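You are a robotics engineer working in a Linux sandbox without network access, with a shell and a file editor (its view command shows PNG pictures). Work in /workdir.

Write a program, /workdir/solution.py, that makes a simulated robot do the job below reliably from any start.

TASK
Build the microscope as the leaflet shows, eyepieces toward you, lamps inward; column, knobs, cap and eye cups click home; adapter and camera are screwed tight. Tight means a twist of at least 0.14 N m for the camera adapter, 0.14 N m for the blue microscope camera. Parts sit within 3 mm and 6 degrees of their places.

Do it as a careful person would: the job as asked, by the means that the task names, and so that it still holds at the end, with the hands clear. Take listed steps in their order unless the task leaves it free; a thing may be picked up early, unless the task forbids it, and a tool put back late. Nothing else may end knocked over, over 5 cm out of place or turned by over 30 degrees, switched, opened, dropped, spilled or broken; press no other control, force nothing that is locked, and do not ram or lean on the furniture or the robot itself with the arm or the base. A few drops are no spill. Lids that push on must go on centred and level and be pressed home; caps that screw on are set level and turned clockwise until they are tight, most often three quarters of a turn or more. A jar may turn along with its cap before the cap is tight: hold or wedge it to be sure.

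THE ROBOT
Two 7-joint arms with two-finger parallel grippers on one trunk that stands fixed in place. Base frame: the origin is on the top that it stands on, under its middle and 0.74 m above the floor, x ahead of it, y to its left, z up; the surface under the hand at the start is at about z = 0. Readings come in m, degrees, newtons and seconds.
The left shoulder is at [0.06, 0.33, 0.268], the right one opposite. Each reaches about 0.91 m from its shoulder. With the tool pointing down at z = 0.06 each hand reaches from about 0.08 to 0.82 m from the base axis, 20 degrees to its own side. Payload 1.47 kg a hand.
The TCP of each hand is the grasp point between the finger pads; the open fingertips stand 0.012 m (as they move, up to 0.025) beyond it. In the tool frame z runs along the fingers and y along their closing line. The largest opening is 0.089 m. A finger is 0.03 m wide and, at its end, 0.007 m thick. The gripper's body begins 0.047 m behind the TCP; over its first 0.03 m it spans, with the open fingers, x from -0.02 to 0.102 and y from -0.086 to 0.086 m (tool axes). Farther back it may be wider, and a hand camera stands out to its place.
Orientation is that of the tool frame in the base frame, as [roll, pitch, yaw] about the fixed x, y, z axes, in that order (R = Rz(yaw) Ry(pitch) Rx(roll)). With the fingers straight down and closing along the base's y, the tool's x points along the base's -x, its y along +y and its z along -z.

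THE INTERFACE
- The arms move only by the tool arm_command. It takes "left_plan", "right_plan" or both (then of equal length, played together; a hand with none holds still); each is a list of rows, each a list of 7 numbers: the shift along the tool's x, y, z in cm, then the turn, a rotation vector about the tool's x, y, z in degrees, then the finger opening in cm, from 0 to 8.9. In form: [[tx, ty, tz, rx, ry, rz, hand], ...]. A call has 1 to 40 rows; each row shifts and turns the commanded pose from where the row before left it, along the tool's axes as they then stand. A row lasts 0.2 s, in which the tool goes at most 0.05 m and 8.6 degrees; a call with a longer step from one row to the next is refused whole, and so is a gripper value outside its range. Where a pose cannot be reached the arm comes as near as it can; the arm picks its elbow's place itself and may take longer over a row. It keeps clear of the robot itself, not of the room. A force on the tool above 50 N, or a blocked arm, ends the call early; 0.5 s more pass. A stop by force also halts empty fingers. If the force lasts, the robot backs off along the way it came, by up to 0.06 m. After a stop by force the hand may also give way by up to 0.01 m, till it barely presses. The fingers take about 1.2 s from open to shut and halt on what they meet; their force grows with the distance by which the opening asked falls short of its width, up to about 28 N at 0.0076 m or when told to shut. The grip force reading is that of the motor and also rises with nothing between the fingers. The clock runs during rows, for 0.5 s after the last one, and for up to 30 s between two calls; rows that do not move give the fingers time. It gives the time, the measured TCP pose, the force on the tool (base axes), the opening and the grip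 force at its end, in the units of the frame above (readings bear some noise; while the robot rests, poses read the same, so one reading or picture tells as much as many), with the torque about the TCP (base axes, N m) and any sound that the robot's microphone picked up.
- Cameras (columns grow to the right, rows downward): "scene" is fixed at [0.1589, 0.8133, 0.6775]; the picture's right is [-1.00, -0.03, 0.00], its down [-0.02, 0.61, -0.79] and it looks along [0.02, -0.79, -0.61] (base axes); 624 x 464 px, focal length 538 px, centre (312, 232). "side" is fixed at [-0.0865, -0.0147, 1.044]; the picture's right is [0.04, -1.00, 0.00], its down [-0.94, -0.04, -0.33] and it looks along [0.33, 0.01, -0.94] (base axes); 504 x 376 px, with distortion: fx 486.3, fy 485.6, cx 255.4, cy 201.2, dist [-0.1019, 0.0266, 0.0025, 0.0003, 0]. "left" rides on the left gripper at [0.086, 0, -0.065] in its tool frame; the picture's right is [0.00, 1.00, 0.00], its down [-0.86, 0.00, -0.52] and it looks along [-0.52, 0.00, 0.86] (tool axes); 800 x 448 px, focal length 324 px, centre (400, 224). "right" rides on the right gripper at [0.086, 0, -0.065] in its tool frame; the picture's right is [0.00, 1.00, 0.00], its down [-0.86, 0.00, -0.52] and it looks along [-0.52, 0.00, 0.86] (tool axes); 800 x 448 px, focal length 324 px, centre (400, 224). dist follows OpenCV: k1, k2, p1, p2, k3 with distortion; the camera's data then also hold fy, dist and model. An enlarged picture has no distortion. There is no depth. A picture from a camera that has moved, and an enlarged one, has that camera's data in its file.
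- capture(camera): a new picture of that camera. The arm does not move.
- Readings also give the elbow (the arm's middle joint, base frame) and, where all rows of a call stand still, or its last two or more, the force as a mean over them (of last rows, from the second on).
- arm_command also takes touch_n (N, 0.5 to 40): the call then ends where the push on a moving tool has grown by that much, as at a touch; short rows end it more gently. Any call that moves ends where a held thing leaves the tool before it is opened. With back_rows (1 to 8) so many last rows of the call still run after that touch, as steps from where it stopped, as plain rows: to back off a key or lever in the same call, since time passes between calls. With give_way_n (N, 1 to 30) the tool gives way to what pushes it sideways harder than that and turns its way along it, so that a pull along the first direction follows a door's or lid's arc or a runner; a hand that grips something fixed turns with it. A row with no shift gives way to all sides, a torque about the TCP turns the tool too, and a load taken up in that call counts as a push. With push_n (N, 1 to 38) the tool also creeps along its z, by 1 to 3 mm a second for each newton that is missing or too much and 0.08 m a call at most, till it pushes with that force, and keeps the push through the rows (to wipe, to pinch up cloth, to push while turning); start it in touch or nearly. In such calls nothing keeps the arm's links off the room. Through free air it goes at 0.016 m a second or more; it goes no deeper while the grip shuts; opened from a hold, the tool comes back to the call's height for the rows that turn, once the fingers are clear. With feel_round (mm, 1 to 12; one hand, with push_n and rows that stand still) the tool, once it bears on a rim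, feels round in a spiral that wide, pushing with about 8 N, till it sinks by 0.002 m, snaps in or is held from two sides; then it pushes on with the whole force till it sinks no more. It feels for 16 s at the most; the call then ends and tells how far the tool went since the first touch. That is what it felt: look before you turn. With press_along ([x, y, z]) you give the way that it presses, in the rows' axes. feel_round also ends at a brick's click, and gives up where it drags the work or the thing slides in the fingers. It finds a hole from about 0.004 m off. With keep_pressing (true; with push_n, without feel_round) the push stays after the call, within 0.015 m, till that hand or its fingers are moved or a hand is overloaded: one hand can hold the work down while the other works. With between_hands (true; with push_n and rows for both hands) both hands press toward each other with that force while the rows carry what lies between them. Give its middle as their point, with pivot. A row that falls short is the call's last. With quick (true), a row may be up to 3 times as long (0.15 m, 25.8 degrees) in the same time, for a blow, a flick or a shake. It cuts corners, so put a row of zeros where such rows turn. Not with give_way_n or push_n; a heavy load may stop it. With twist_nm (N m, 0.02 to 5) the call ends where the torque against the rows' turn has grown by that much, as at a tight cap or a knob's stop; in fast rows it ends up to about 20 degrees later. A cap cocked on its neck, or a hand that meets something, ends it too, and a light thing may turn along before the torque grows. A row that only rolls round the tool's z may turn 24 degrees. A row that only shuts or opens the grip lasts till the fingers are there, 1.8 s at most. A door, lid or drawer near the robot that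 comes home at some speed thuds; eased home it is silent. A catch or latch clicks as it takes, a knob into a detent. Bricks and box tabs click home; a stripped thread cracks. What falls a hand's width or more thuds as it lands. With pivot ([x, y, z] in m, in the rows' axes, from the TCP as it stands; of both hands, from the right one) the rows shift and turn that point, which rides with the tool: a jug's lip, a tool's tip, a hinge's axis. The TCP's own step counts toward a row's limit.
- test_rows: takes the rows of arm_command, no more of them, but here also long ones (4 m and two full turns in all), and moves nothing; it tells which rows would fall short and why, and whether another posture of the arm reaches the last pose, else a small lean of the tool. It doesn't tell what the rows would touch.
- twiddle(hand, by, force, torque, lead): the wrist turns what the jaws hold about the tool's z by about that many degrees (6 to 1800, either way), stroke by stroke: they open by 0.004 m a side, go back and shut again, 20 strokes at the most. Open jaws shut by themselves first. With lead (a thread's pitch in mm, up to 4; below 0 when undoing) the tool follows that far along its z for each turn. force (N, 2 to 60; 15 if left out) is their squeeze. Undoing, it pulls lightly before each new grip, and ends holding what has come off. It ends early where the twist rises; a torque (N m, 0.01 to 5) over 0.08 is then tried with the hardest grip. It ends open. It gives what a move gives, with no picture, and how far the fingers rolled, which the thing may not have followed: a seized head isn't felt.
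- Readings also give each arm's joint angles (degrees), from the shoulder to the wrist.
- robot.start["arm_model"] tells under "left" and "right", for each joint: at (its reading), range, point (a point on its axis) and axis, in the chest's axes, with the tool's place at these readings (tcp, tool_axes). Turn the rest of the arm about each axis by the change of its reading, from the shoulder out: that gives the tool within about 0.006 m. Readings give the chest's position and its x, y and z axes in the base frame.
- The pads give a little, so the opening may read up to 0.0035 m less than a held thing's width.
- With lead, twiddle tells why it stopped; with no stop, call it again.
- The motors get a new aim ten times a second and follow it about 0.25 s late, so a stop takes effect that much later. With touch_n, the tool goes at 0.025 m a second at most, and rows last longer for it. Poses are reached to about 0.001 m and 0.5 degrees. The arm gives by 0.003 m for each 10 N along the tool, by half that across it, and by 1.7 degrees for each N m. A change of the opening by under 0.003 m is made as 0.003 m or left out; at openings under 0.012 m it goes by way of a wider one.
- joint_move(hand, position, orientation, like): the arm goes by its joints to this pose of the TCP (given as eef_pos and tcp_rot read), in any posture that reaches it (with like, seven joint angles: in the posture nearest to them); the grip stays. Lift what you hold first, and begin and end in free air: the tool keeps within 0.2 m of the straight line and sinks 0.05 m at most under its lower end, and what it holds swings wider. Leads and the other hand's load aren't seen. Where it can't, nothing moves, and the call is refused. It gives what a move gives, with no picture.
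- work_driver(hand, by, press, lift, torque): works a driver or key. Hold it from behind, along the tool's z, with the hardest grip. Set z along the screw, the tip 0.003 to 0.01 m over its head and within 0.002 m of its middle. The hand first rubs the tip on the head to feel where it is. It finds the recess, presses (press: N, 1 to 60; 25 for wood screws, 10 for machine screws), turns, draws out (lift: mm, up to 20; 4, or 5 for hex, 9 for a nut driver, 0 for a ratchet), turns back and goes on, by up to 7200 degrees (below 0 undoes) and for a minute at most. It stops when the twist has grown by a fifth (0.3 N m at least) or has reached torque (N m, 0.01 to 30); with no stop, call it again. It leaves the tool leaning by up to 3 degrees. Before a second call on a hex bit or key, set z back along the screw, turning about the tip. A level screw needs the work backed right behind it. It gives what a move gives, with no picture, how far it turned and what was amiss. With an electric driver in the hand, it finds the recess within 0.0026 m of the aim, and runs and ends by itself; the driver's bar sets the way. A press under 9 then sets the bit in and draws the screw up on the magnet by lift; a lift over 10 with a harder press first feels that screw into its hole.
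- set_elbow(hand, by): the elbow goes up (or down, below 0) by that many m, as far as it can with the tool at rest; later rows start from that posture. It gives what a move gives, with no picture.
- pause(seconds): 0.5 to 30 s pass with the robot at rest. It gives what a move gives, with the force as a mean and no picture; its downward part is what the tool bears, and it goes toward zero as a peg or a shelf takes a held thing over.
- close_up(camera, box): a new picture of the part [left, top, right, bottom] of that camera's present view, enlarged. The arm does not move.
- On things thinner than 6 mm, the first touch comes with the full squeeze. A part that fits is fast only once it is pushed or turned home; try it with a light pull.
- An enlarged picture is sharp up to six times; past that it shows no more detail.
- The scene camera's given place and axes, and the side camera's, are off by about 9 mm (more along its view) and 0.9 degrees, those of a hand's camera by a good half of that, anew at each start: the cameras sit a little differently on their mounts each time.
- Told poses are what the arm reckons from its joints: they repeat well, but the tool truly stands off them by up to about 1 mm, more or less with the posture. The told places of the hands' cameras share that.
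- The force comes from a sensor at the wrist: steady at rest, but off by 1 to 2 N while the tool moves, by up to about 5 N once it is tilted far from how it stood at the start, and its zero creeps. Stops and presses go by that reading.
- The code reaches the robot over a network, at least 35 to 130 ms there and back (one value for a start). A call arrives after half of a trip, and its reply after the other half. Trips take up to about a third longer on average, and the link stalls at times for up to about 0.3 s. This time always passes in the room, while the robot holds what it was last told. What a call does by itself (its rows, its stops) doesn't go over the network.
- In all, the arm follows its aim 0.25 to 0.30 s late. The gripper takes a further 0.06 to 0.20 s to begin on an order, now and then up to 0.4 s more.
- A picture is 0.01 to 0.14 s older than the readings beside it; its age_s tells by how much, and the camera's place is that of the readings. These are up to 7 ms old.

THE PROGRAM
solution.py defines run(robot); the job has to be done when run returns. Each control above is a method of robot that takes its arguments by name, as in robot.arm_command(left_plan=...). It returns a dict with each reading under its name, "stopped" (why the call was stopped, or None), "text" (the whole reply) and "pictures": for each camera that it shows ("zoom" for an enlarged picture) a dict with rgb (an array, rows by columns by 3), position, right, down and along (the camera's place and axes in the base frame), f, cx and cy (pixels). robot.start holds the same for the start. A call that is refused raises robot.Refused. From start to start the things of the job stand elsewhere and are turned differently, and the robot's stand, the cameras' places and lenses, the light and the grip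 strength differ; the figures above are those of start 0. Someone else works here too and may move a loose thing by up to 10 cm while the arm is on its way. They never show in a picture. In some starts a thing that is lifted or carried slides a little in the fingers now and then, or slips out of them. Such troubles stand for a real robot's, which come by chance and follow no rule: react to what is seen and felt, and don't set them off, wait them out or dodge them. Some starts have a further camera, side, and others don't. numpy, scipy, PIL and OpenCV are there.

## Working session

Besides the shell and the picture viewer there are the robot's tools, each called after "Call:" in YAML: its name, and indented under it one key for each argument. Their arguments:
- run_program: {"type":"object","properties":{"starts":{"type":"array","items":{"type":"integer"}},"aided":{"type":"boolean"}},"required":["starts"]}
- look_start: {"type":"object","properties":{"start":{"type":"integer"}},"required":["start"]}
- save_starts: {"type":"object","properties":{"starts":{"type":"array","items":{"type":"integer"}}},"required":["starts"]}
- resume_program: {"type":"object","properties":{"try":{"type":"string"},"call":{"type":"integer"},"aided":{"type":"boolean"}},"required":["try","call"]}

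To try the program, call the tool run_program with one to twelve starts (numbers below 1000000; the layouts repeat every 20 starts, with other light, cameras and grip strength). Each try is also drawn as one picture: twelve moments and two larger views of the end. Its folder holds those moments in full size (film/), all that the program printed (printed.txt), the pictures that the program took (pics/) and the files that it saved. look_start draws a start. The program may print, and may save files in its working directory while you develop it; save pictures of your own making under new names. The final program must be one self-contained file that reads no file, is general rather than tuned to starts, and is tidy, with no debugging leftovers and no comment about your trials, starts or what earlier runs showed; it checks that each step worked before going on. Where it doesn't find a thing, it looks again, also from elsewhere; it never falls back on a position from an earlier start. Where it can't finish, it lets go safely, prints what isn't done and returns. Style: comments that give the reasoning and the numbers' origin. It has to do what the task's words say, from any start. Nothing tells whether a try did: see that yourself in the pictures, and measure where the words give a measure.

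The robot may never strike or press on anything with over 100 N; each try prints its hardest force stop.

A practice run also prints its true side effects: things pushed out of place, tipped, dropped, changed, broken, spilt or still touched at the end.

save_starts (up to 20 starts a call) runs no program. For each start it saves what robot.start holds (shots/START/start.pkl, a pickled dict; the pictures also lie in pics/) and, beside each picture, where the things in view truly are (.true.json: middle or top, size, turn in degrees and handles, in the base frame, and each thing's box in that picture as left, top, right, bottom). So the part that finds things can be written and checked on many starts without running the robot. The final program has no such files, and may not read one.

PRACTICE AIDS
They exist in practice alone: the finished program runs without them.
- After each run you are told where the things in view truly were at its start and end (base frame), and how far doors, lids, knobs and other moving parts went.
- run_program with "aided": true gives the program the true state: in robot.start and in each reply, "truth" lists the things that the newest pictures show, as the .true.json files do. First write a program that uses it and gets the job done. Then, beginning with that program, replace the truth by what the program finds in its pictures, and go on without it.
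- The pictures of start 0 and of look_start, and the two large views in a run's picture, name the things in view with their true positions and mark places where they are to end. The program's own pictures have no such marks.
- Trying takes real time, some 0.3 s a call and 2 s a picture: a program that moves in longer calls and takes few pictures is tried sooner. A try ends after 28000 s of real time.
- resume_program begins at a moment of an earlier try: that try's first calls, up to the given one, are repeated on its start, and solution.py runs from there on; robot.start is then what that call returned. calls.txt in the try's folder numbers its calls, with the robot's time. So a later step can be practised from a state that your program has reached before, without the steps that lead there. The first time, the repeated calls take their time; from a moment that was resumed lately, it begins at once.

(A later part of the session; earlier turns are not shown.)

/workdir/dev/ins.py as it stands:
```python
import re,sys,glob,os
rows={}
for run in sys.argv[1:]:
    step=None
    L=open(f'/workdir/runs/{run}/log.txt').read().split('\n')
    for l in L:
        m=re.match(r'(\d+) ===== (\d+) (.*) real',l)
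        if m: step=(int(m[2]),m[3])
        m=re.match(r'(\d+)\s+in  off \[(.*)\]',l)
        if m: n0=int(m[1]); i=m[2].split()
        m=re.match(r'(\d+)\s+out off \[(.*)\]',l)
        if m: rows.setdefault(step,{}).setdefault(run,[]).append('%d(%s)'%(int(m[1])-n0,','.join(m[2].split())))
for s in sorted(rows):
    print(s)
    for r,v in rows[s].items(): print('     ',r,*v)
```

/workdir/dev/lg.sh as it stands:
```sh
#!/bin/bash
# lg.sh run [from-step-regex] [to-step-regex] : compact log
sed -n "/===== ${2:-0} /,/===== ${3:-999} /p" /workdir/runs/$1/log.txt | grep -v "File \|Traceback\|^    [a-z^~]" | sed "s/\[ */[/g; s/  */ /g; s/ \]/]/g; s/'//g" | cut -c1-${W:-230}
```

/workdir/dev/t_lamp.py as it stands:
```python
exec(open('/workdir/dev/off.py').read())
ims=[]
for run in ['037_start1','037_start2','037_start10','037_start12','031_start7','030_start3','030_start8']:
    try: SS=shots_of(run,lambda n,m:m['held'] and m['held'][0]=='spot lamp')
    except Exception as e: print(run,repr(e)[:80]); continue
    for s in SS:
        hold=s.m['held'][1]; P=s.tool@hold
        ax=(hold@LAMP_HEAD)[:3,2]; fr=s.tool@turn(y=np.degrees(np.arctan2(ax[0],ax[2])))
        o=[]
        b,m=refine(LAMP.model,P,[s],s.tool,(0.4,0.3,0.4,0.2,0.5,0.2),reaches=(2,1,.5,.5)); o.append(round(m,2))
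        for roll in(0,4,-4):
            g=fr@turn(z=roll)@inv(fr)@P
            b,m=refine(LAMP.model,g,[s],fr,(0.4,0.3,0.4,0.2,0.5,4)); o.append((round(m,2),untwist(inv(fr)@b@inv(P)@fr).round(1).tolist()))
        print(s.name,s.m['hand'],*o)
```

```bash
cd /workdir; python3 dev/t_lamp.py 2>&1 | cut -c1-220; for r in 037_start1 037_start2 037_start10; do echo == $r; cat runs/$r/printed.txt | head -40; done
```

```text
0371 534 left lamp right 0.89 (np.float64(0.92), [-0.0, 0.0, 0.1, 0.0, 0.1, 1.2]) (np.float64(0.92), [-0.0, 0.0, 0.1, 0.0, 0.1, 1.2]) (np.float64(0.56), [-0.1, 0.0, 0.1, -0.0, 0.3, -4.8])
0371 537 left lamp right 0.74 (np.float64(0.94), [-0.2, 0.1, -0.2, -0.0, -0.2, 1.2]) (np.float64(0.95), [-0.2, 0.1, -0.2, -0.0, -0.2, 1.2]) (np.float64(0.94), [-0.2, 0.1, -0.1, -0.0, -0.1, 1.2])
0371 564 right lamp right 0.48 (np.float64(0.48), [0.4, 0.1, -0.2, 0.0, -0.7, -2.7]) (np.float64(1.0), [0.6, 0.1, -0.1, -0.0, -0.8, 4.1]) (np.float64(0.42), [0.4, 0.0, -0.2, 0.0, -0.7, -5.1])
0371 567 right lamp right 0.54 (np.float64(0.91), [0.3, 0.2, -0.2, -0.0, -0.3, 4.4]) (np.float64(0.91), [0.3, 0.2, -0.2, -0.0, -0.3, 4.4]) (np.float64(0.53), [0.3, -0.0, -0.1, 0.0, -0.1, -1.1])
0371 607 right lamp right 0.38 (np.float64(0.29), [-0.4, 0.1, 0.2, 0.0, 0.7, -1.8]) (np.float64(0.31), [0.1, -0.1, -0.0, 0.0, -0.1, 5.6]) (np.float64(0.26), [-0.4, 0.0, 0.2, -0.0, 0.7, -3.8])
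0371 610 right lamp right 0.17 (np.float64(0.18), [0.9, -0.0, -0.3, -0.0, -1.4, -2.0]) (np.float64(0.37), [0.4, -0.7, -0.0, 0.0, -0.1, 7.7]) (np.float64(0.18), [0.4, 0.5, -0.1, 0.0, -0.6, -3.6])
0371 766 right lamp left 0.84 (np.float64(0.85), [-0.4, -0.1, -0.2, 0.1, 0.3, 0.2]) (np.float64(0.84), [-0.4, -0.1, -0.2, 0.1, 0.3, 0.2]) (np.float64(0.84), [-0.4, -0.1, -0.2, 0.1, 0.3, 0.2])
0371 787 right lamp left 0.7 (np.float64(0.71), [0.0, -0.0, -0.2, 0.0, -0.2, 0.2]) (np.float64(0.69), [0.0, 0.1, -0.2, 0.0, -0.2, 0.5]) (np.float64(0.7), [0.0, -0.1, -0.2, 0.0, -0.2, -0.2])
0372 577 left lamp right 1.0 (np.float64(1.0), [0.3, 0.0, -0.1, 0.0, -0.5, 0.6]) (np.float64(1.0), [0.3, 0.0, -0.1, -0.0, -0.5, 0.7]) (np.float64(1.0), [0.3, 0.0, -0.1, 0.0, -0.5, 0.5])
0372 580 left lamp right 0.82 (np.float64(0.86), [-0.1, 0.1, -0.2, -0.0, -0.1, 0.6]) (np.float64(0.87), [-0.1, 0.1, -0.2, 0.0, -0.1, 0.7]) (np.float64(0.87), [-0.1, 0.0, -0.2, -0.0, -0.1, 0.6])
0372 603 right lamp right 1.0 (np.float64(1.0), [0.3, -0.0, -0.1, -0.0, -0.4, -0.2]) (np.float64(0.82), [0.2, -0.1, -0.1, -0.1, -0.4, 1.8]) (np.float64(1.0), [0.3, -0.0, -0.1, 0.0, -0.4, -0.3])
0372 606 right lamp right 0.44 (np.float64(0.77), [0.3, -0.2, -0.3, 0.0, -0.5, -4.6]) (np.float64(0.43), [0.2, 0.2, -0.1, -0.0, 0.0, 4.0]) (np.float64(0.77), [0.3, -0.2, -0.3, 0.0, -0.5, -4.6])
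03710 310 left lamp right 0.89 (np.float64(0.89), [0.4, 0.0, -0.2, 0.0, -0.7, 0.1]) (np.float64(0.74), [0.4, -0.1, -0.2, -0.1, -0.7, 3.5]) (np.float64(0.74), [0.4, 0.1, -0.2, 0.1, -0.7, -2.7])
03710 313 left lamp right 0.87 (np.float64(0.87), [0.3, -0.0, -0.3, 0.0, -0.2, 0.1]) (np.float64(0.85), [0.3, 0.0, -0.3, 0.0, -0.2, 0.1]) (np.float64(0.87), [0.3, -0.0, -0.3, 0.0, -0.2, 0.1])
03710 336 right lamp right 0.12 (np.float64(1.0), [0.8, -0.0, -0.4, -0.0, -1.5, -3.6]) (np.float64(1.0), [0.8, -0.0, -0.4, -0.1, -1.5, -3.5]) (np.float64(1.0), [0.8, -0.0, -0.4, 0.0, -1.5, -3.7])
03710 339 right lamp right 0.46 (np.float64(0.86), [0.1, -0.2, -0.3, 0.0, -0.5, -3.9]) (np.float64(0.47), [0.0, 0.1, -0.1, -0.0, -0.2, 4.5]) (np.float64(0.86), [0.1, -0.2, -0.3, 0.0, -0.5, -3.9])
03710 400 right lamp right 0.37 (np.float64(0.76), [-0.2, -0.5, -0.4, 0.0, -0.5, -4.4]) (np.float64(0.34), [-0.3, 0.4, -0.4, 0.0, -0.5, 4.1]) (np.float64(0.76), [-0.2, -0.5, -0.4, 0.0, -0.5, -4.4])
03710 449 right lamp left 0.84 (np.float64(0.84), [0.3, -0.2, -0.6, 0.0, -0.1, 0.1]) (np.float64(0.84), [0.3, -0.2, -0.6, 0.0, -0.0, 0.2]) (np.float64(0.84), [0.3, -0.2, -0.6, 0.1, -0.1, -0.0])
03710 483 right lamp left 0.49 (np.float64(0.47), [-0.4, 0.0, -0.1, 0.0, 0.0, -0.2]) (np.float64(0.5), [-0.3, -0.0, -0.5, 0.0, 0.1, -0.2]) (np.float64(0.31), [-0.2, -0.2, -0.0, 0.1, 0.1, -6.2])
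03712 314 left lamp right 0.91 (np.float64(0.91), [0.3, -0.0, 0.0, 0.0, -0.3, 0.2]) (np.float64(0.68), [0.2, -0.1, -0.1, -0.1, -0.3, 2.4]) (np.float64(0.64), [0.2, 0.1, -0.1, 0.1, -0.3, -2.5])
03712 317 left lamp right 0.88 (np.float64(0.89), [-0.1, -0.0, -0.2, 0.0, 0.0, 0.3]) (np.float64(0.89), [-0.1, -0.0, -0.2, 0.0, 0.0, 0.3]) (np.float64(0.89), [-0.1, -0.0, -0.2, 0.0, 0.0, 0.3])
03712 344 right lamp right 0.94 (np.float64(0.94), [0.3, -0.0, -0.1, -0.0, -0.4, 0.3]) (np.float64(0.63), [0.2, -0.1, -0.1, -0.1, -0.3, 4.3]) (np.float64(0.78), [0.2, 0.1, -0.1, 0.1, -0.4, -3.4])
03712 347 right lamp right 0.93 (np.float64(0.94), [0.1, 0.0, -0.1, -0.0, -0.0, 0.4]) (np.float64(0.94), [0.1, 0.0, -0.1, -0.0, -0.0, 0.4]) (np.float64(0.93), [0.1, 0.0, -0.1, -0.0, -0.0, 0.4])
0303 316 left lamp right 0.96 (np.float64(0.95), [0.3, -0.0, -0.0, -0.0, -0.4, 0.5]) (np.float64(0.65), [0.2, -0.1, -0.1, -0.1, -0.4, 4.5]) (np.float64(0.52), [0.2, 0.0, -0.1, 0.0, -0.3, -6.0])
0303 319 left lamp right 0.93 (np.float64(0.94), [0.1, 0.0, -0.2, 0.0, -0.3, 0.6]) (np.float64(0.94), [0.1, 0.0, -0.2, 0.0, -0.3, 0.6]) (np.float64(0.94), [0.1, 0.0, -0.2, 0.0, -0.3, 0.6])
0303 367 right lamp right 1.0 (np.float64(1.0), [0.4, -0.0, -0.1, -0.0, -0.5, 0.2]) (np.float64(0.67), [0.3, -0.1, -0.1, -0.1, -0.5, 4.4]) (np.float64(0.58), [0.2, 0.1, -0.1, 0.1, -0.4, -4.8])
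0303 370 right lamp right 0.9 (np.float64(0.9), [0.1, -0.0, -0.3, -0.0, -0.2, 0.2]) (np.float64(0.9), [0.1, -0.0, -0.3, 0.0, -0.2, 0.2]) (np.float64(0.9), [0.1, -0.0, -0.3, -0.0, -0.2, 0.2])
030_start8 FileNotFoundError(2, 'No such file or directory')
== 037_start1
The stage plate: it slipped in the fingers.
The focus arm: it sticks 94 mm short of home.
The focus arm: it sits 3.7 mm and 1 degrees off.
The focus arm: it sticks 3 mm short of home.
The focus arm: it sits 4.4 mm and 1 degrees off.
The right lamp: it sticks 9 mm short of home.
The right lamp: it has fallen out of its place.
The right lamp: it isn't where it was seen.
The right lamp: it isn't where it was seen.
The right lamp: it isn't where it was seen.
The right lamp: it isn't where it was seen.
The right lamp: it isn't where it was seen.
The right lamp: it isn't where it was seen.
FAILED right lamp Failure("the right lamp couldn't be fitted in 8 tries")
== 037_start2
The focus arm: it sticks 2 mm short of home.
The focus arm: it sticks 76 mm short of home.
The focus arm: it sticks 76 mm short of home.
The focus arm: it sticks 92 mm short of home.
The focus arm: it sticks 96 mm short of home.
The focus arm: it sticks 6 mm short of home.
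The right eyepiece: the head isn't where it was.
The right eyepiece: no free way for the left hand.
The right eyepiece: the head isn't where it was.
The right eyepiece: no free way for the left hand.
The right eyepiece: no free way for the left hand.
The right eyepiece: no free way for the left hand.
The right eyepiece: no free way for the left hand.
The right eyepiece: no free way for the left hand.
FAILED right eyepiece Failure("the right eyepiece couldn't be fitted in 8 tries")
== 037_start10
The right lamp: it has fallen out of its place.
The right lamp: it isn't where it was seen.
The right lamp: it isn't where it was seen.
The right lamp: it isn't where it was seen.
The right lamp: there's no room to take it or to set it in.
The right lamp: there's no room to take it or to set it in.
The right lamp: there's no room to take it or to set it in.
The right lamp: there's no room to take it or to set it in.
FAILED right lamp Failure("the right lamp couldn't be fitted in 8 tries")
```

```bash
cd /workdir; for r in 037_start1 037_start2 037_start10 037_start12; do echo == $r; python3 dev/ins.py $r 2>&1 | cut -c1-200; done
```

```text
== 037_start1
(0, 'stage plate')
      037_start1 1(0.6,-0.,1.4) 1(-0.1,0.2,1.5)
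(1, 'right clip')
      037_start1 5(-1.,-1.,-0.3)
(2, 'left clip')
      037_start1 1(-0.1,-0.6,0.5)
(3, 'column')
      037_start1 1(0.3,-0.3,3.1)
(4, 'spacer')
      037_start1 2(0.3,0.5,0.5)
(5, 'focus arm')
      037_start1 27(-0.1,1.,94.1) 1(0.2,0.6,1.) 27(-1.3,1.,2.6) 1(-0.4,0.8,1.) 7(-0.7,0.6,1.5)
(6, 'left knob')
      037_start1 1(-2.3,-0.,-0.7)
(7, 'right knob')
      037_start1 1(-0.5,-0.3,-0.2)
(8, 'column cap')
      037_start1 26(0.1,1.4,1.8)
(9, 'left lamp')
      037_start1 5(-0.6,-0.1,0.2)
(10, 'right lamp')
      037_start1 29(-15.8,5.7,8.7) 1(-0.1,-0.3,-6.7) 1(4.,-0.1,0.5) 29(1.4,1.,20.6)
== 037_start2
(0, 'stage plate')
      037_start2 1(-0.3,0.1,1.5)
(1, 'right clip')
      037_start2 26(-1.,-0.4,-0.5)
(2, 'left clip')
      037_start2 26(0.2,1.2,0.8)
(3, 'column')
      037_start2 1(-1.,0.1,2.2)
(4, 'spacer')
      037_start2 2(-0.9,-0.8,-0.1)
(5, 'focus arm')
      037_start2 28(-1.2,1.9,2.2) 3(-0.,0.6,76.1) 1(-0.1,0.7,-0.4) 3(0.4,0.3,76.4) 7(0.3,0.4,91.7) 1(0.5,-0.4,-0.5) 7(-0.2,-0.1,95.6) 3(0.7,0.3,5.6) 1(0.,-0.6,-0.9) 2(-0.5,0.4,-0.6)
(6, 'left knob')
      037_start2 1(-0.1,0.,-0.6)
(7, 'right knob')
      037_start2 1(1.5,0.,0.3)
(8, 'column cap')
      037_start2 27(4.8,0.2,3.4)
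(9, 'left lamp')
      037_start2 1(0.2,-0.3,0.8)
(10, 'right lamp')
      037_start2 26(14.3,1.2,-30.4)
(11, 'objective')
      037_start2 2(-0.2,0.4,0.7)
(12, 'head')
      037_start2 1(-0.1,-0.1,0.7)
(15, 'left eyepiece')
      037_start2 1(-0.6,0.4,-0.2)
(16, 'right eyepiece')
      037_start2 1(0.4,-0.7,-0.3) 1(0.3,-0.1,-0.) 1(0.8,0.3,-0.3) 2(0.6,0.4,-0.3)
== 037_start10
(0, 'stage plate')
      037_start10 1(0.3,-0.4,0.8)
(1, 'right clip')
      037_start10 1(0.1,0.4,0.5)
(2, 'left clip')
      037_start10 1(0.2,-0.3,0.7)
(3, 'column')
      037_start10 1(-0.2,-0.6,2.6)
(4, 'spacer')
      037_start10 2(1.2,-0.4,-0.5)
(5, 'focus arm')
      037_start10 5(0.4,-0.,1.)
(6, 'left knob')
      037_start10 1(-0.4,0.,-0.4)
(7, 'right knob')
      037_start10 1(-0.3,-0.2,-0.2)
(8, 'column cap')
      037_start10 1(-0.,-0.9,2.4)
(9, 'left lamp')
      037_start10 1(-0.2,0.,0.2)
(10, 'right lamp')
      037_start10 26(7.8,5.3,-4.8) 9(-0.7,0.9,-2.2) 1(0.8,0.,-0.2) 1(-0.4,0.4,-1.4)
== 037_start12
(0, 'stage plate')
      037_start12 1(-0.2,0.3,0.)
(1, 'right clip')
      037_start12 1(0.3,0.3,0.4)
(2, 'left clip')
      037_start12 1(-0.2,0.,0.1)
(3, 'column')
      037_start12 5(-1.7,-1.,2.2)
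(4, 'spacer')
      037_start12 2(0.2,0.2,-0.2)
(5, 'focus arm')
      037_start12 5(-0.2,0.2,0.6)
(6, 'left knob')
      037_start12 1(-0.1,-0.2,-0.8)
(7, 'right knob')
      037_start12 1(-0.1,-0.2,0.2)
(8, 'column cap')
      037_start12 1(0.,0.7,2.2)
(9, 'left lamp')
      037_start12 5(-0.2,-0.2,-0.)
(10, 'right lamp')
      037_start12 1(-1.1,0.3,-0.4)
(11, 'objective')
      037_start12 1(-0.,-0.2,0.9)
(12, 'head')
      037_start12 1(-0.6,0.4,0.)
(15, 'left eyepiece')
      037_start12 1(-0.1,-0.1,0.8)
(16, 'right eyepiece')
      037_start12 1(-0.2,-0.4,0.7)
(17, 'left eye cup')
      037_start12 1(-0.1,0.9,1.5)
(18, 'right eye cup')
      037_start12 13(-0.4,-0.4,1.)
```

```bash
cd /workdir; W=190 bash dev/lg.sh 037_start2 5 6 | grep -v "CREEP" | sed -n 1,150p
```

```text
214 ===== 5 focus arm real 579
214 CHOSE left lean 0/0 w 54 yaw -180 to 180 0.1s
215 l 1 t395 p [372. 58.3 247.5] y-91 F [0.1 -0.1 0.1] M [0.03, -0.08, 0.07] w68.4 
216 l swing t399 p [367.2 318.3 155.] y-180 F [0. 0.2 0.3] M [-0.03, -0.02, 0.02] w68.4 q [44 -35 -40 154 -26 57 -156] 
217 l 4 t400 p [367.2 317. 116.5] y-180 F [0.1 0.3 0.3] M [-0.05, 0.0, 0.01] w68.4 
218 SEE focus arm [218] True met [0.82, 0.33, 0.82, 0.25, 0.82] moved [0.5 -2. -1.2 0. 0. 0.1] at [403.1 314.5 2.8 0. 0. 0.2]
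219 l 17 {touch_n: 6} t405 p [368.6 313.5 45.5] y180 F [0. 0. 0.2] M [-0.01, -0.01, 0.02] w68.4 
220 SEE focus arm [220] True met [0.76, 0.72, 0.41, 0.22, 0.38] moved [0.8 -0.2 0. 0. 0. 0.1] at [403.9 314.4 2.8 0. 0. 0.3]
220 SEE focus arm [218, 220] True met [0.71, 0.32, 0.7, 0.4, 0.31] moved [-0.7 0.1 -0. -0. 0. -0.1] at [403.2 314.4 2.8 0. 0.1 0.2]
221 l 1 t408 p [369.1 313.6 45.1] y180 F [0.5 -0.2 0.4] M [0.01, -0.04, 0.0] w54.0 
222 l 4 {touch_n: 25} t410 p [369.1 313.9 53.4] y180 F [0. -0.2 -2.9] M [0.02, -0.01, 0.03] w54.0 
223 l 4 t411 p [368.5 313.8 93.2] y180 F [0.2 0.4 -3.] M [-0.06, 0.02, 0.02] w54.0 
224 l swing t413 p [337.8 172.7 329.6] y180 F [0.1 0.4 -2.7] M [-0.07, 0.0, 0.01] w54.0 q [31 -31 -1 129 -1 82 -150] 
225 SEE column [225] True met [0.64, 0.64, 0.64, 0.33, 0.27] moved [1.5 -0.6 -0.1 -0. 0. 0.4] at [375. 90.3 20.9 0. -0.3 -0.]
226 l 5 t415 p [338.1 90.5 326.1] y180 F [0.2 0.5 -3.] M [-0.09, 0.02, 0.02] w54.0 
227 l 17 {touch_n: 6} t419 p [339.7 90.2 258.9] y-180 F [0. -0.1 -2.8] M [0.0, -0.01, 0.02] w54.0 
228 SEE column [225, 228] True met [0.63, 0.36, 0.63, 0.32, 0.63] moved [0. -0. -0. -0. 0. 0.1] at [375. 90.2 20.8 0. -0.3 0.]
228 HOLD 228 [0.89] moved [0.1 -0.1 -0. -0. 0.4 -0.]
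229 l 5 {touch_n: 5} t422 p [339.3 90. 251.6] y-180 F [-0.2 0.4 -2.8] M [-0.07, -0.03, 0.02] w54.0 
234 in off [0.2 1.1 111.6]
235 l 40 {touch_n: 8} t430 p [339.7 91. 240.6] y-180 F [-0.8 1. -2.4] M [0.0, -0.01, 0.03] w54.0 [TOUCH]
236 l 4 t432 p [339.7 90.6 244.9] y-180 F [0. 0.3 -2.8] M [-0.05, 0.0, 0.02] w54.0 
239 l 40 {touch_n: 8} t436 p [339. 91.2 240.3] y-180 F [-0.5 1. -2.2] M [0.01, -0.02, 0.05] w54.0 [TOUCH]
240 l 4 t438 p [338.9 90.7 244.5] y-180 F [0.2 0.2 -2.8] M [-0.04, 0.02, 0.01] w54.0 
243 l 40 {touch_n: 8} t442 p [340.3 91.2 241.6] y-180 F [-0.7 0.5 -2.5] M [-0.02, 0.02, 0.02] w54.0 [TOUCH]
244 l 4 t443 p [340.9 91.2 245.6] y-180 F [0. 0.1 -3.] M [-0.04, 0.0, 0.02] w54.0 
247 l 40 {touch_n: 8} t448 p [339.2 90.7 240.7] y-180 F [-0.4 0.7 -2.2] M [0.0, 0.0, 0.04] w54.0 [TOUCH]
248 l 4 t449 p [339.6 90.2 244.8] y-180 F [0.2 0.4 -2.9] M [-0.06, 0.03, 0.02] w54.0 
251 l 40 {touch_n: 8} t454 p [339.6 92. 240.3] y-180 F [-0.7 0.4 -3.] M [-0.05, 0.04, 0.01] w54.0 [TOUCH]
252 l 4 t455 p [340.1 92.2 244.8] y-180 F [0. 0. -2.8] M [-0.02, -0.01, 0.02] w54.0 
255 l 40 {touch_n: 8} t459 p [340.4 90.4 241.6] y-180 F [-0.4 1.1 -2.1] M [-0.01, 0.01, 0.04] w54.0 [TOUCH]
256 l 4 t461 p [340.5 90. 245.9] y-180 F [0. 0.1 -2.9] M [-0.03, -0.01, 0.02] w54.0 
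259 l 40 {touch_n: 8} t465 p [339.2 91.6 240.2] y-180 F [-0.1 0.4 -3.] M [-0.06, -0.02, 0.03] w54.0 [TOUCH]
260 l 3 {push_n: 8.0, feel_round: 4} t475 p [339.7 92.2 160.] y180 F [0.4 0. -2.9] M [-0.03, 0.01, 0.01] w54.0 q [35 -15 6 144 2 51 -141] [the left tool went since the first touch: [0.0003, 
261 l 22 {touch_n: 9} t479 p [339.5 92.3 133.4] y180 F [0. 0.7 -2.3] M [-0.03, 0.03, 0.04] w54.0 [TOUCH]
262 l 11 {touch_n: 11} t481 p [339.5 92.3 133.4] y180 F [0. 0.4 -2.] M [-0.03, 0.01, 0.03] w54.0 [TOUCH]
262 out off [-1.2 1.9 2.2]
262 PRINT The focus arm: it sticks 2 mm short of home.
263 l 32 {touch_n: 15} t488 p [338.7 88.8 250.5] y-180 F [0.1 0.3 -3.] M [-0.04, 0.01, 0.02] w54.0 
264 l 21 {touch_n: 15} t493 p [337.7 90.4 326.3] y180 F [0.1 0.2 -2.7] M [-0.04, 0.01, 0.02] w54.0 
265 l 3 t494 p [337.7 90.4 326.3] y180 F [0.2 0. -2.9] M [-0.01, 0.03, 0.01] w54.0 
266 l swing t496 p [339. 172.1 329.3] y-180 F [0.1 0. -2.9] M [-0.01, 0.01, 0.02] w54.0 q [32 -31 -2 129 -1 82 -149] 
267 SEE column [267] True met [0.61, 0.34, 0.61, 0.35, 0.61] moved [0.1 -0.1 0.1 -0. 0. 0.] at [375. 90.1 20.9 0. -0.3 0.1]
268 l 5 t499 p [339. 90.1 325.8] y-180 F [0.3 0.1 -3.] M [-0.02, 0.05, 0.01] w54.0 
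269 l 16 {touch_n: 6} t503 p [339.8 90.1 258.6] y-180 F [0.2 0.1 -3.] M [-0.03, 0.02, 0.02] w54.0 
270 SEE column [267, 270] True met [0.61, 0.35, 0.61, 0.35, 0.61] moved [-0. 0. 0.1 -0. 0. 0.] at [374.9 90.1 21. -0. -0.3 0.1]
270 HOLD 270 [0.89] moved [0.2 -0. 0.5 -0.1 0.4 0.]
271 l 5 {touch_n: 5} t505 p [340.1 90.2 253.2] y-180 F [0.5 0.2 -2.8] M [-0.04, 0.07, 0.02] w54.0 
276 in off [-0.5 0.2 111.8]
277 l 40 {touch_n: 8} t516 p [340.1 90.8 209.5] y180 F [0.4 0.5 -3.3] M [-0.04, 0.05, 0.08] w54.0 [TOUCH]
278 l 32 {touch_n: 9} t517 p [340. 90.9 208.5] y180 F [0.4 0.6 -3.2] M [-0.03, 0.07, 0.09] w54.0 [TOUCH]
279 l 34 {touch_n: 11} t518 p [340.1 90.8 207.7] y180 F [0.2 0.8 -3.3] M [-0.04, 0.01, 0.07] w54.0 [TOUCH]
279 out off [-0. 0.6 76.1]
279 PRINT The focus arm: it sticks 76 mm short of home.
280 l 14 {touch_n: 15} t521 p [341. 89.6 253.9] y-180 F [0. 0.1 -2.9] M [-0.03, -0.02, 0.02] w54.0 
281 l 20 {touch_n: 15} t526 p [338.5 90.5 325.5] y180 F [0.3 0. -2.9] M [-0.02, 0.03, 0.03] w54.0 
282 l 3 t527 p [338.5 90.5 325.6] y180 F [0.3 0. -2.9] M [-0.02, 0.04, 0.02] w54.0 
283 l swing t529 p [369.5 315.1 83.9] y-180 F [0.1 0.3 -2.9] M [-0.05, 0.02, 0.02] w54.0 q [39 -20 -40 160 -22 38 -161] 
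284 HOLD 284 [0.87] moved [-0.1 -0. 0.1 -0. 0.3 -0.]
285 l 9 {touch_n: 6} t532 p [369.3 314.2 56.4] y-180 F [0.2 0.1 -2.8] M [-0.04, 0.02, 0.03] w54.0 
290 in off [-0.2 0.7 1.5]
291 l 10 {touch_n: 8} t540 p [369.3 315.2 45.5] y-180 F [0. 0.4 -1.5] M [-0.05, -0.01, 0.03] w54.0 [TOUCH]
291 out off [-0.1 0.7 -0.4]
292 l 1 t541 p [369.3 315.1 45.5] y-180 F [0.1 0.2 0.5] M [-0.04, 0.02, 0.04] w65.9 
293 l 5 t542 p [368.7 314.7 115.] y-180 F [0. 0.3 0.2] M [-0.05, -0.01, 0.03] w65.9 
293 CHOSE left lean 0/0 w 54 yaw -180 to -180 0.2s
294 l 1 t544 p [368.8 314.7 115.] y180 F [0.2 0. 0.2] M [-0.01, 0.03, 0.02] w68.8 
295 l swing t545 p [369. 314.5 113.1] y-180 F [0.2 0.1 0.] M [-0.01, 0.02, 0.04] w68.8 q [40 -27 -39 158 -23 46 -159] 
296 SEE focus arm [296] True met [0.94] moved [-0. 0.7 -0.2 -0. 0. 0.2] at [403.2 315.2 2.6 0. 0.1 0.4]
297 l 17 {touch_n: 6} t549 p [367.8 315.3 45.3] y-180 F [-0.1 0.2 0.] M [-0.04, -0.03, 0.03] w68.8 
298 SEE focus arm [298] True met [0.77, 0.77, 0.39, 0.32, 0.3] moved [0.7 0. -0.1 0. 0. 0.1] at [403.8 315.2 2.5 0. 0.1 0.5]
298 SEE focus arm [296, 298] True met [0.77, 0.33, 0.77, 0.38, 0.31] moved [-0.6 -0. 0. -0. 0. -0.1] at [403.3 315.2 2.6 0. 0.1 0.5]
299 l 1 t552 p [367.9 315.1 45.3] y-180 F [0.3 0.2 0.] M [-0.03, -0.11, 0.06] w54.0 
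300 l 4 {touch_n: 25} t554 p [367.7 315.4 52.9] y-180 F [0.1 0.2 -3.1] M [-0.03, 0.01, 0.03] w54.0 
301 l 4 t556 p [367.2 315.1 93.1] y-180 F [0.1 0.1 -3.] M [-0.03, 0.01, 0.02] w54.0 
302 l swing t557 p [338.1 170. 329.2] y-180 F [0.5 0.3 -3.] M [-0.05, 0.08, 0.02] w54.0 q [31 -31 -1 129 -1 82 -149] 
303 SEE column [303] True met [0.62, 0.35, 0.62, 0.36, 0.62] moved [-0.2 -0. -0. -0. 0. 0.] at [374.7 90.1 21. -0. -0.3 0.1]
304 l 5 t559 p [337.8 90.5 326.6] y180 F [0.3 0.3 -2.8] M [-0.05, 0.03, 0.03] w54.0 
305 l 17 {touch_n: 6} t563 p [337.9 90.5 259.3] y-180 F [0.2 0.3 -2.9] M [-0.06, 0.02, 0.03] w54.0 
306 SEE column [303, 306] True met [0.62, 0.35, 0.61, 0.36, 0.62] moved [0. 0. -0. -0. 0. -0.] at [374.7 90. 21. -0. -0.3 0.1]
306 HOLD 306 [0.87] moved [-0.4 -0. 0.2 -0. 0.3 0.]
307 l 5 {touch_n: 5} t566 p [337.6 90.2 252.8] y-180 F [0.5 0. -2.7] M [-0.02, 0.07, 0.03] w54.0 
312 in off [-0.3 0.1 111.3]
313 l 40 {touch_n: 8} t576 p [338.3 90.3 214.7] y-180 F [2. 0.3 -3.6] M [-0.05, 0.0, 0.01] w54.0 [TOUCH]
314 l 34 {touch_n: 9} t577 p [338.4 90.5 208.] y-180 F [0.7 1.2 -2.4] M [-0.03, 0.09, -0.01] w54.0 [TOUCH]
315 l 34 {touch_n: 11} t578 p [338.4 90.4 208.1] y-180 F [0.7 1.4 -2.] M [-0.03, 0.1, -0.01] w54.0 [TOUCH]
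315 out off [0.4 0.3 76.4]
315 PRINT The focus arm: it sticks 76 mm short of home.
316 l 14 {touch_n: 15} t582 p [336.3 90.3 251.9] y-180 F [0.2 0. -3.] M [0.0, 0.03, 0.03] w54.0 
317 l 21 {touch_n: 15} t586 p [338.2 90.4 326.1] y-180 F [0.2 0.1 -2.9] M [-0.03, 0.02, 0.03] w54.0 
318 l 3 t588 p [338.2 90.4 326.1] y-180 F [0.2 0.1 -2.8] M [-0.03, 0.01, 0.03] w54.0 
319 l swing t590 p [338.3 169.7 329.6] y-180 F [0.1 0.3 -2.9] M [-0.07, 0.0, 0.02] w54.0 q [32 -31 -2 129 -1 82 -149] 
320 SEE column [320] True met [0.62, 0.37, 0.62, 0.37, 0.31] moved [0.3 -0.2 0.1 -0. 0. -0.] at [374.9 89.8 21.1 -0. -0.2 0.1]
321 l 5 t593 p [337.2 90.8 326.8] y-180 F [0.3 0.3 -2.7] M [-0.05, 0.05, 0.03] w54.0 
322 l 17 {touch_n: 6} t597 p [338.3 90.6 259.] y-180 F [0. 0.2 -3.1] M [-0.03, 0.0, 0.04] w54.0 
323 SEE column [320, 323] True met [0.62, 0.37, 0.62, 0.36, 0.3] moved [-0. 0. 0.1 -0. 0. -0.] at [374.8 89.8 21.1 -0. -0.2 0.1]
323 HOLD 323 [0.89] moved [-0. -0. 0.2 -0. 0.1 0.]
324 l 5 {touch_n: 5} t599 p [338.5 89.5 252.9] y-180 F [0.1 0.2 -2.8] M [-0.04, 0.01, 0.03] w54.0 
329 in off [0.3 0.2 111.8]
330 l 40 {touch_n: 8} t608 p [338.1 90.2 239.8] y-180 F [0.1 0.7 -3.1] M [-0.03, 0.05, 0.05] w54.0 [TOUCH]
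331 l 4 t610 p [338. 90.3 244.4] y-180 F [0.4 0.3 -2.7] M [-0.05, 0.06, 0.02] w54.0 
334 l 40 {touch_n: 8} t615 p [338. 90.5 223.7] y-180 F [1.7 0.4 -1.6] M [-0.01, 0.03, -0.03] w54.0 [TOUCH]
335 l 37 {touch_n: 9} t616 p [338.1 90.4 223.6] y-180 F [1.2 0.8 -2.] M [0.0, 0.04, -0.03] w54.0 [TOUCH]
336 l 37 {touch_n: 11} t618 p [338.1 90.4 223.5] y-180 F [1. 1.2 -2.] M [-0.03, 0.06, -0.02] w54.0 [TOUCH]
336 out off [0.3 0.4 91.7]
336 PRINT The focus arm: it sticks 92 mm short of home.
337 l 10 {touch_n: 15} t620 p [337.5 88.6 253.] y-180 F [0.4 0.4 -2.7] M [-0.06, 0.06, 0.03] w54.0 
338 l 21 {touch_n: 15} t625 p [336.9 90.5 327.2] y-180 F [0.3 0.3 -3.] M [-0.05, 0.04, 0.03] w54.0 
339 l 3 t626 p [336.8 90.5 327.1] y-180 F [0.2 0.4 -3.] M [-0.06, 0.04, 0.03] w54.0 
340 l swing t628 p [368.3 315.4 84.] y-180 F [0.1 0.2 -2.8] M [-0.03, 0.01, 0.03] w54.0 q [39 -20 -39 160 -21 38 -161] 
341 HOLD 341 [0.89] moved [0.2 -0. 0.3 -0. -0.2 -0.]
342 l 9 {touch_n: 6} t630 p [367.5 315. 56.3] y-180 F [0.4 0.1 -2.7] M [-0.02, 0.07, 0.03] w54.0 
347 in off [0.5 -0.6 1.8]
348 l 10 {touch_n: 8} t639 p [368.1 314.9 45.3] y-180 F [0.1 0.3 -1.9] M [-0.07, 0.08, 0.02] w54.0 [TOUCH]
348 out off [0.5 -0.4 -0.5]
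349 l 1 t640 p [368.3 314.9 45.4] y-180 F [0.5 0.2 0.2] M [-0.04, 0.08, 0.03] w65.9 
350 l 5 t642 p [368.2 314.5 115.2] y-180 F [0.2 0.1 0.2] M [-0.03, 0.03, 0.03] w65.9 
350 CHOSE left lean 0/0 w 54 yaw -180 to -180 0.2s
351 l 1 t643 p [368.3 314.6 115.2] y-180 F [0.2 0.1 0.2] M [-0.03, 0.03, 0.03] w68.8 
352 l swing t644 p [369.3 315.4 113.2] y-180 F [0. 0.1 0.1] M [-0.03, -0.02, 0.03] w68.8 q [40 -27 -40 157 -23 46 -159] 
353 SEE focus arm [353] True met [0.96] moved [0.3 -0.1 -0.1 -0. 0. 0.1] at [403.6 315. 2.5 0. 0.2 0.6]
354 l 16 {touch_n: 6} t648 p [368.4 314.6 45.] y-180 F [0.1 0.2 0.2] M [-0.04, 0.02, 0.04] w68.8 
355 SEE focus arm [355] True met [0.79, 0.79, 0.43, 0.29, 0.24] moved [0.5 0. 0.1 0. 0. 0.] at [404.1 315.1 2.6 0. 0.2 0.6]
355 SEE focus arm [353, 355] True met [0.79, 0.79, 0.79, 0.37, 0.27] moved [-0.4 -0. 0.1 0. 0. -0.] at [403.6 315.1 2.7 0. 0.2 0.6]
356 l 1 t652 p [368.3 314.6 45.] y-180 F [-1.2 0.4 2.9] M [-0.1, 0.18, 0.03] w54.0 
357 l 4 {touch_n: 25} t653 p [367.9 315.1 52.5] y-180 F [0.3 0.2 -2.9] M [-0.03, 0.03, 0.03] w54.0 
358 l 4 t655 p [367.5 315. 93.2] y-180 F [0.2 0.1 -2.9] M [-0.02, 0.02, 0.03] w54.0 
359 l swing t657 p [338.7 170.1 329.] y-180 F [0.3 -0.1 -3.5] M [0.0, 0.04, 0.03] w54.0 q [31 -31 -1 128 0 82 -150] 
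360 SEE column [360] True met [0.62, 0.36, 0.62, 0.33, 0.3] moved [0. 0.5 -0.1 -0. 0. 0.1] at [374.7 90.2 21.1 -0.1 -0.2 0.1]
361 l 5 t659 p [337.5 90.5 326.3] y-180 F [0. 0.3 -2.9] M [-0.05, -0.01, 0.03] w54.0 
362 l 17 {touch_n: 6} t663 p [338.4 90.7 258.7] y-180 F [0.2 0.2 -2.7] M [-0.03, 0.03, 0.03] w54.0 
363 SEE column [360, 363] True met [0.61, 0.36, 0.62, 0.33, 0.61] moved [0. 0. -0. -0. 0. -0.] at [374.6 90.2 21.1 -0.1 -0.2 0.1]
363 HOLD 363 [0.37, 0.89] moved [0.3 -0. 4.3 -0. -2.2 -0.]
364 l 3 {touch_n: 5} t665 p [338.5 90.9 256.7] y180 F [0. 0.4 -2.8] M [-0.07, -0.02, 0.03] w54.0 
369 in off [0.1 -1.1 112.1]
370 l 40 {touch_n: 8} t674 p [338.8 90.4 243.] y180 F [-0.3 1.5 -3.1] M [0.0, 0.03, 0.08] w54.0 [TOUCH]
371 l 4 t676 p [338.9 90.1 247.7] y180 F [0. 0.2 -2.7] M [-0.03, -0.01, 0.02] w54.0 
374 l 40 {touch_n: 8} t681 p [338.5 90.1 231.2] y180 F [1.8 0.9 -1.5] M [-0.05, -0.02, 0.03] w54.0 [TOUCH]
375 l 39 {touch_n: 9} t682 p [338.4 90. 230.9] y180 F [1.2 0.9 -2.4] M [-0.04, 0.05, 0.01] w54.0 [TOUCH]
376 l 38 {touch_n: 11} t683 p [338.5 90.2 230.8] y180 F [0.8 1. -2.6] M [-0.03, 0.05, 0.01] w54.0 [TOUCH]
376 out off [-0.2 -0.1 95.6]
376 PRINT The focus arm: it sticks 96 mm short of home.
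377 l 9 {touch_n: 15} t686 p [337.3 90.4 256.2] y180 F [0.2 0. -2.9] M [-0.01, 0.02, 0.03] w54.0 
378 l 20 {touch_n: 15} t690 p [338.5 90.7 326.9] y180 F [0.3 0.1 -3.] M [-0.02, 0.04, 0.03] w54.0 
379 l 3 t691 p [338.5 90.7 326.9] y180 F [0.3 0. -3.] M [-0.01, 0.04, 0.02] w54.0 
380 l swing t694 p [339. 169.9 333.7] y180 F [0.1 0.1 -2.8] M [-0.02, 0.0, 0.03] w54.0 q [30 -29 -1 126 1 85 -151] 
381 SEE column [381] True met [0.63, 0.27, 0.63, 0.29, 0.63] moved [-0.4 -0.1 0.3 -0.1 0.1 -0.6] at [374. 89.9 21.4 -0.1 -0.1 -0.4]
382 l 5 t697 p [338.8 92.1 329.8] y180 F [0.3 0.1 -2.8] M [-0.03, 0.03, 0.03] w54.0 
383 l 16 {touch_n: 6} t700 p [338.7 90.6 263.6] y180 F [0.1 0.3 -2.7] M [-0.04, 0.01, 0.03] w54.0 
384 SEE column [381, 384] True met [0.66, 0.61, 0.65, 0.26, 0.25] moved [-0.2 0.2 0.3 -0.1 0.1 -0.1] at [373.5 89.9 21.7 -0.2 -0. -0.5]
```

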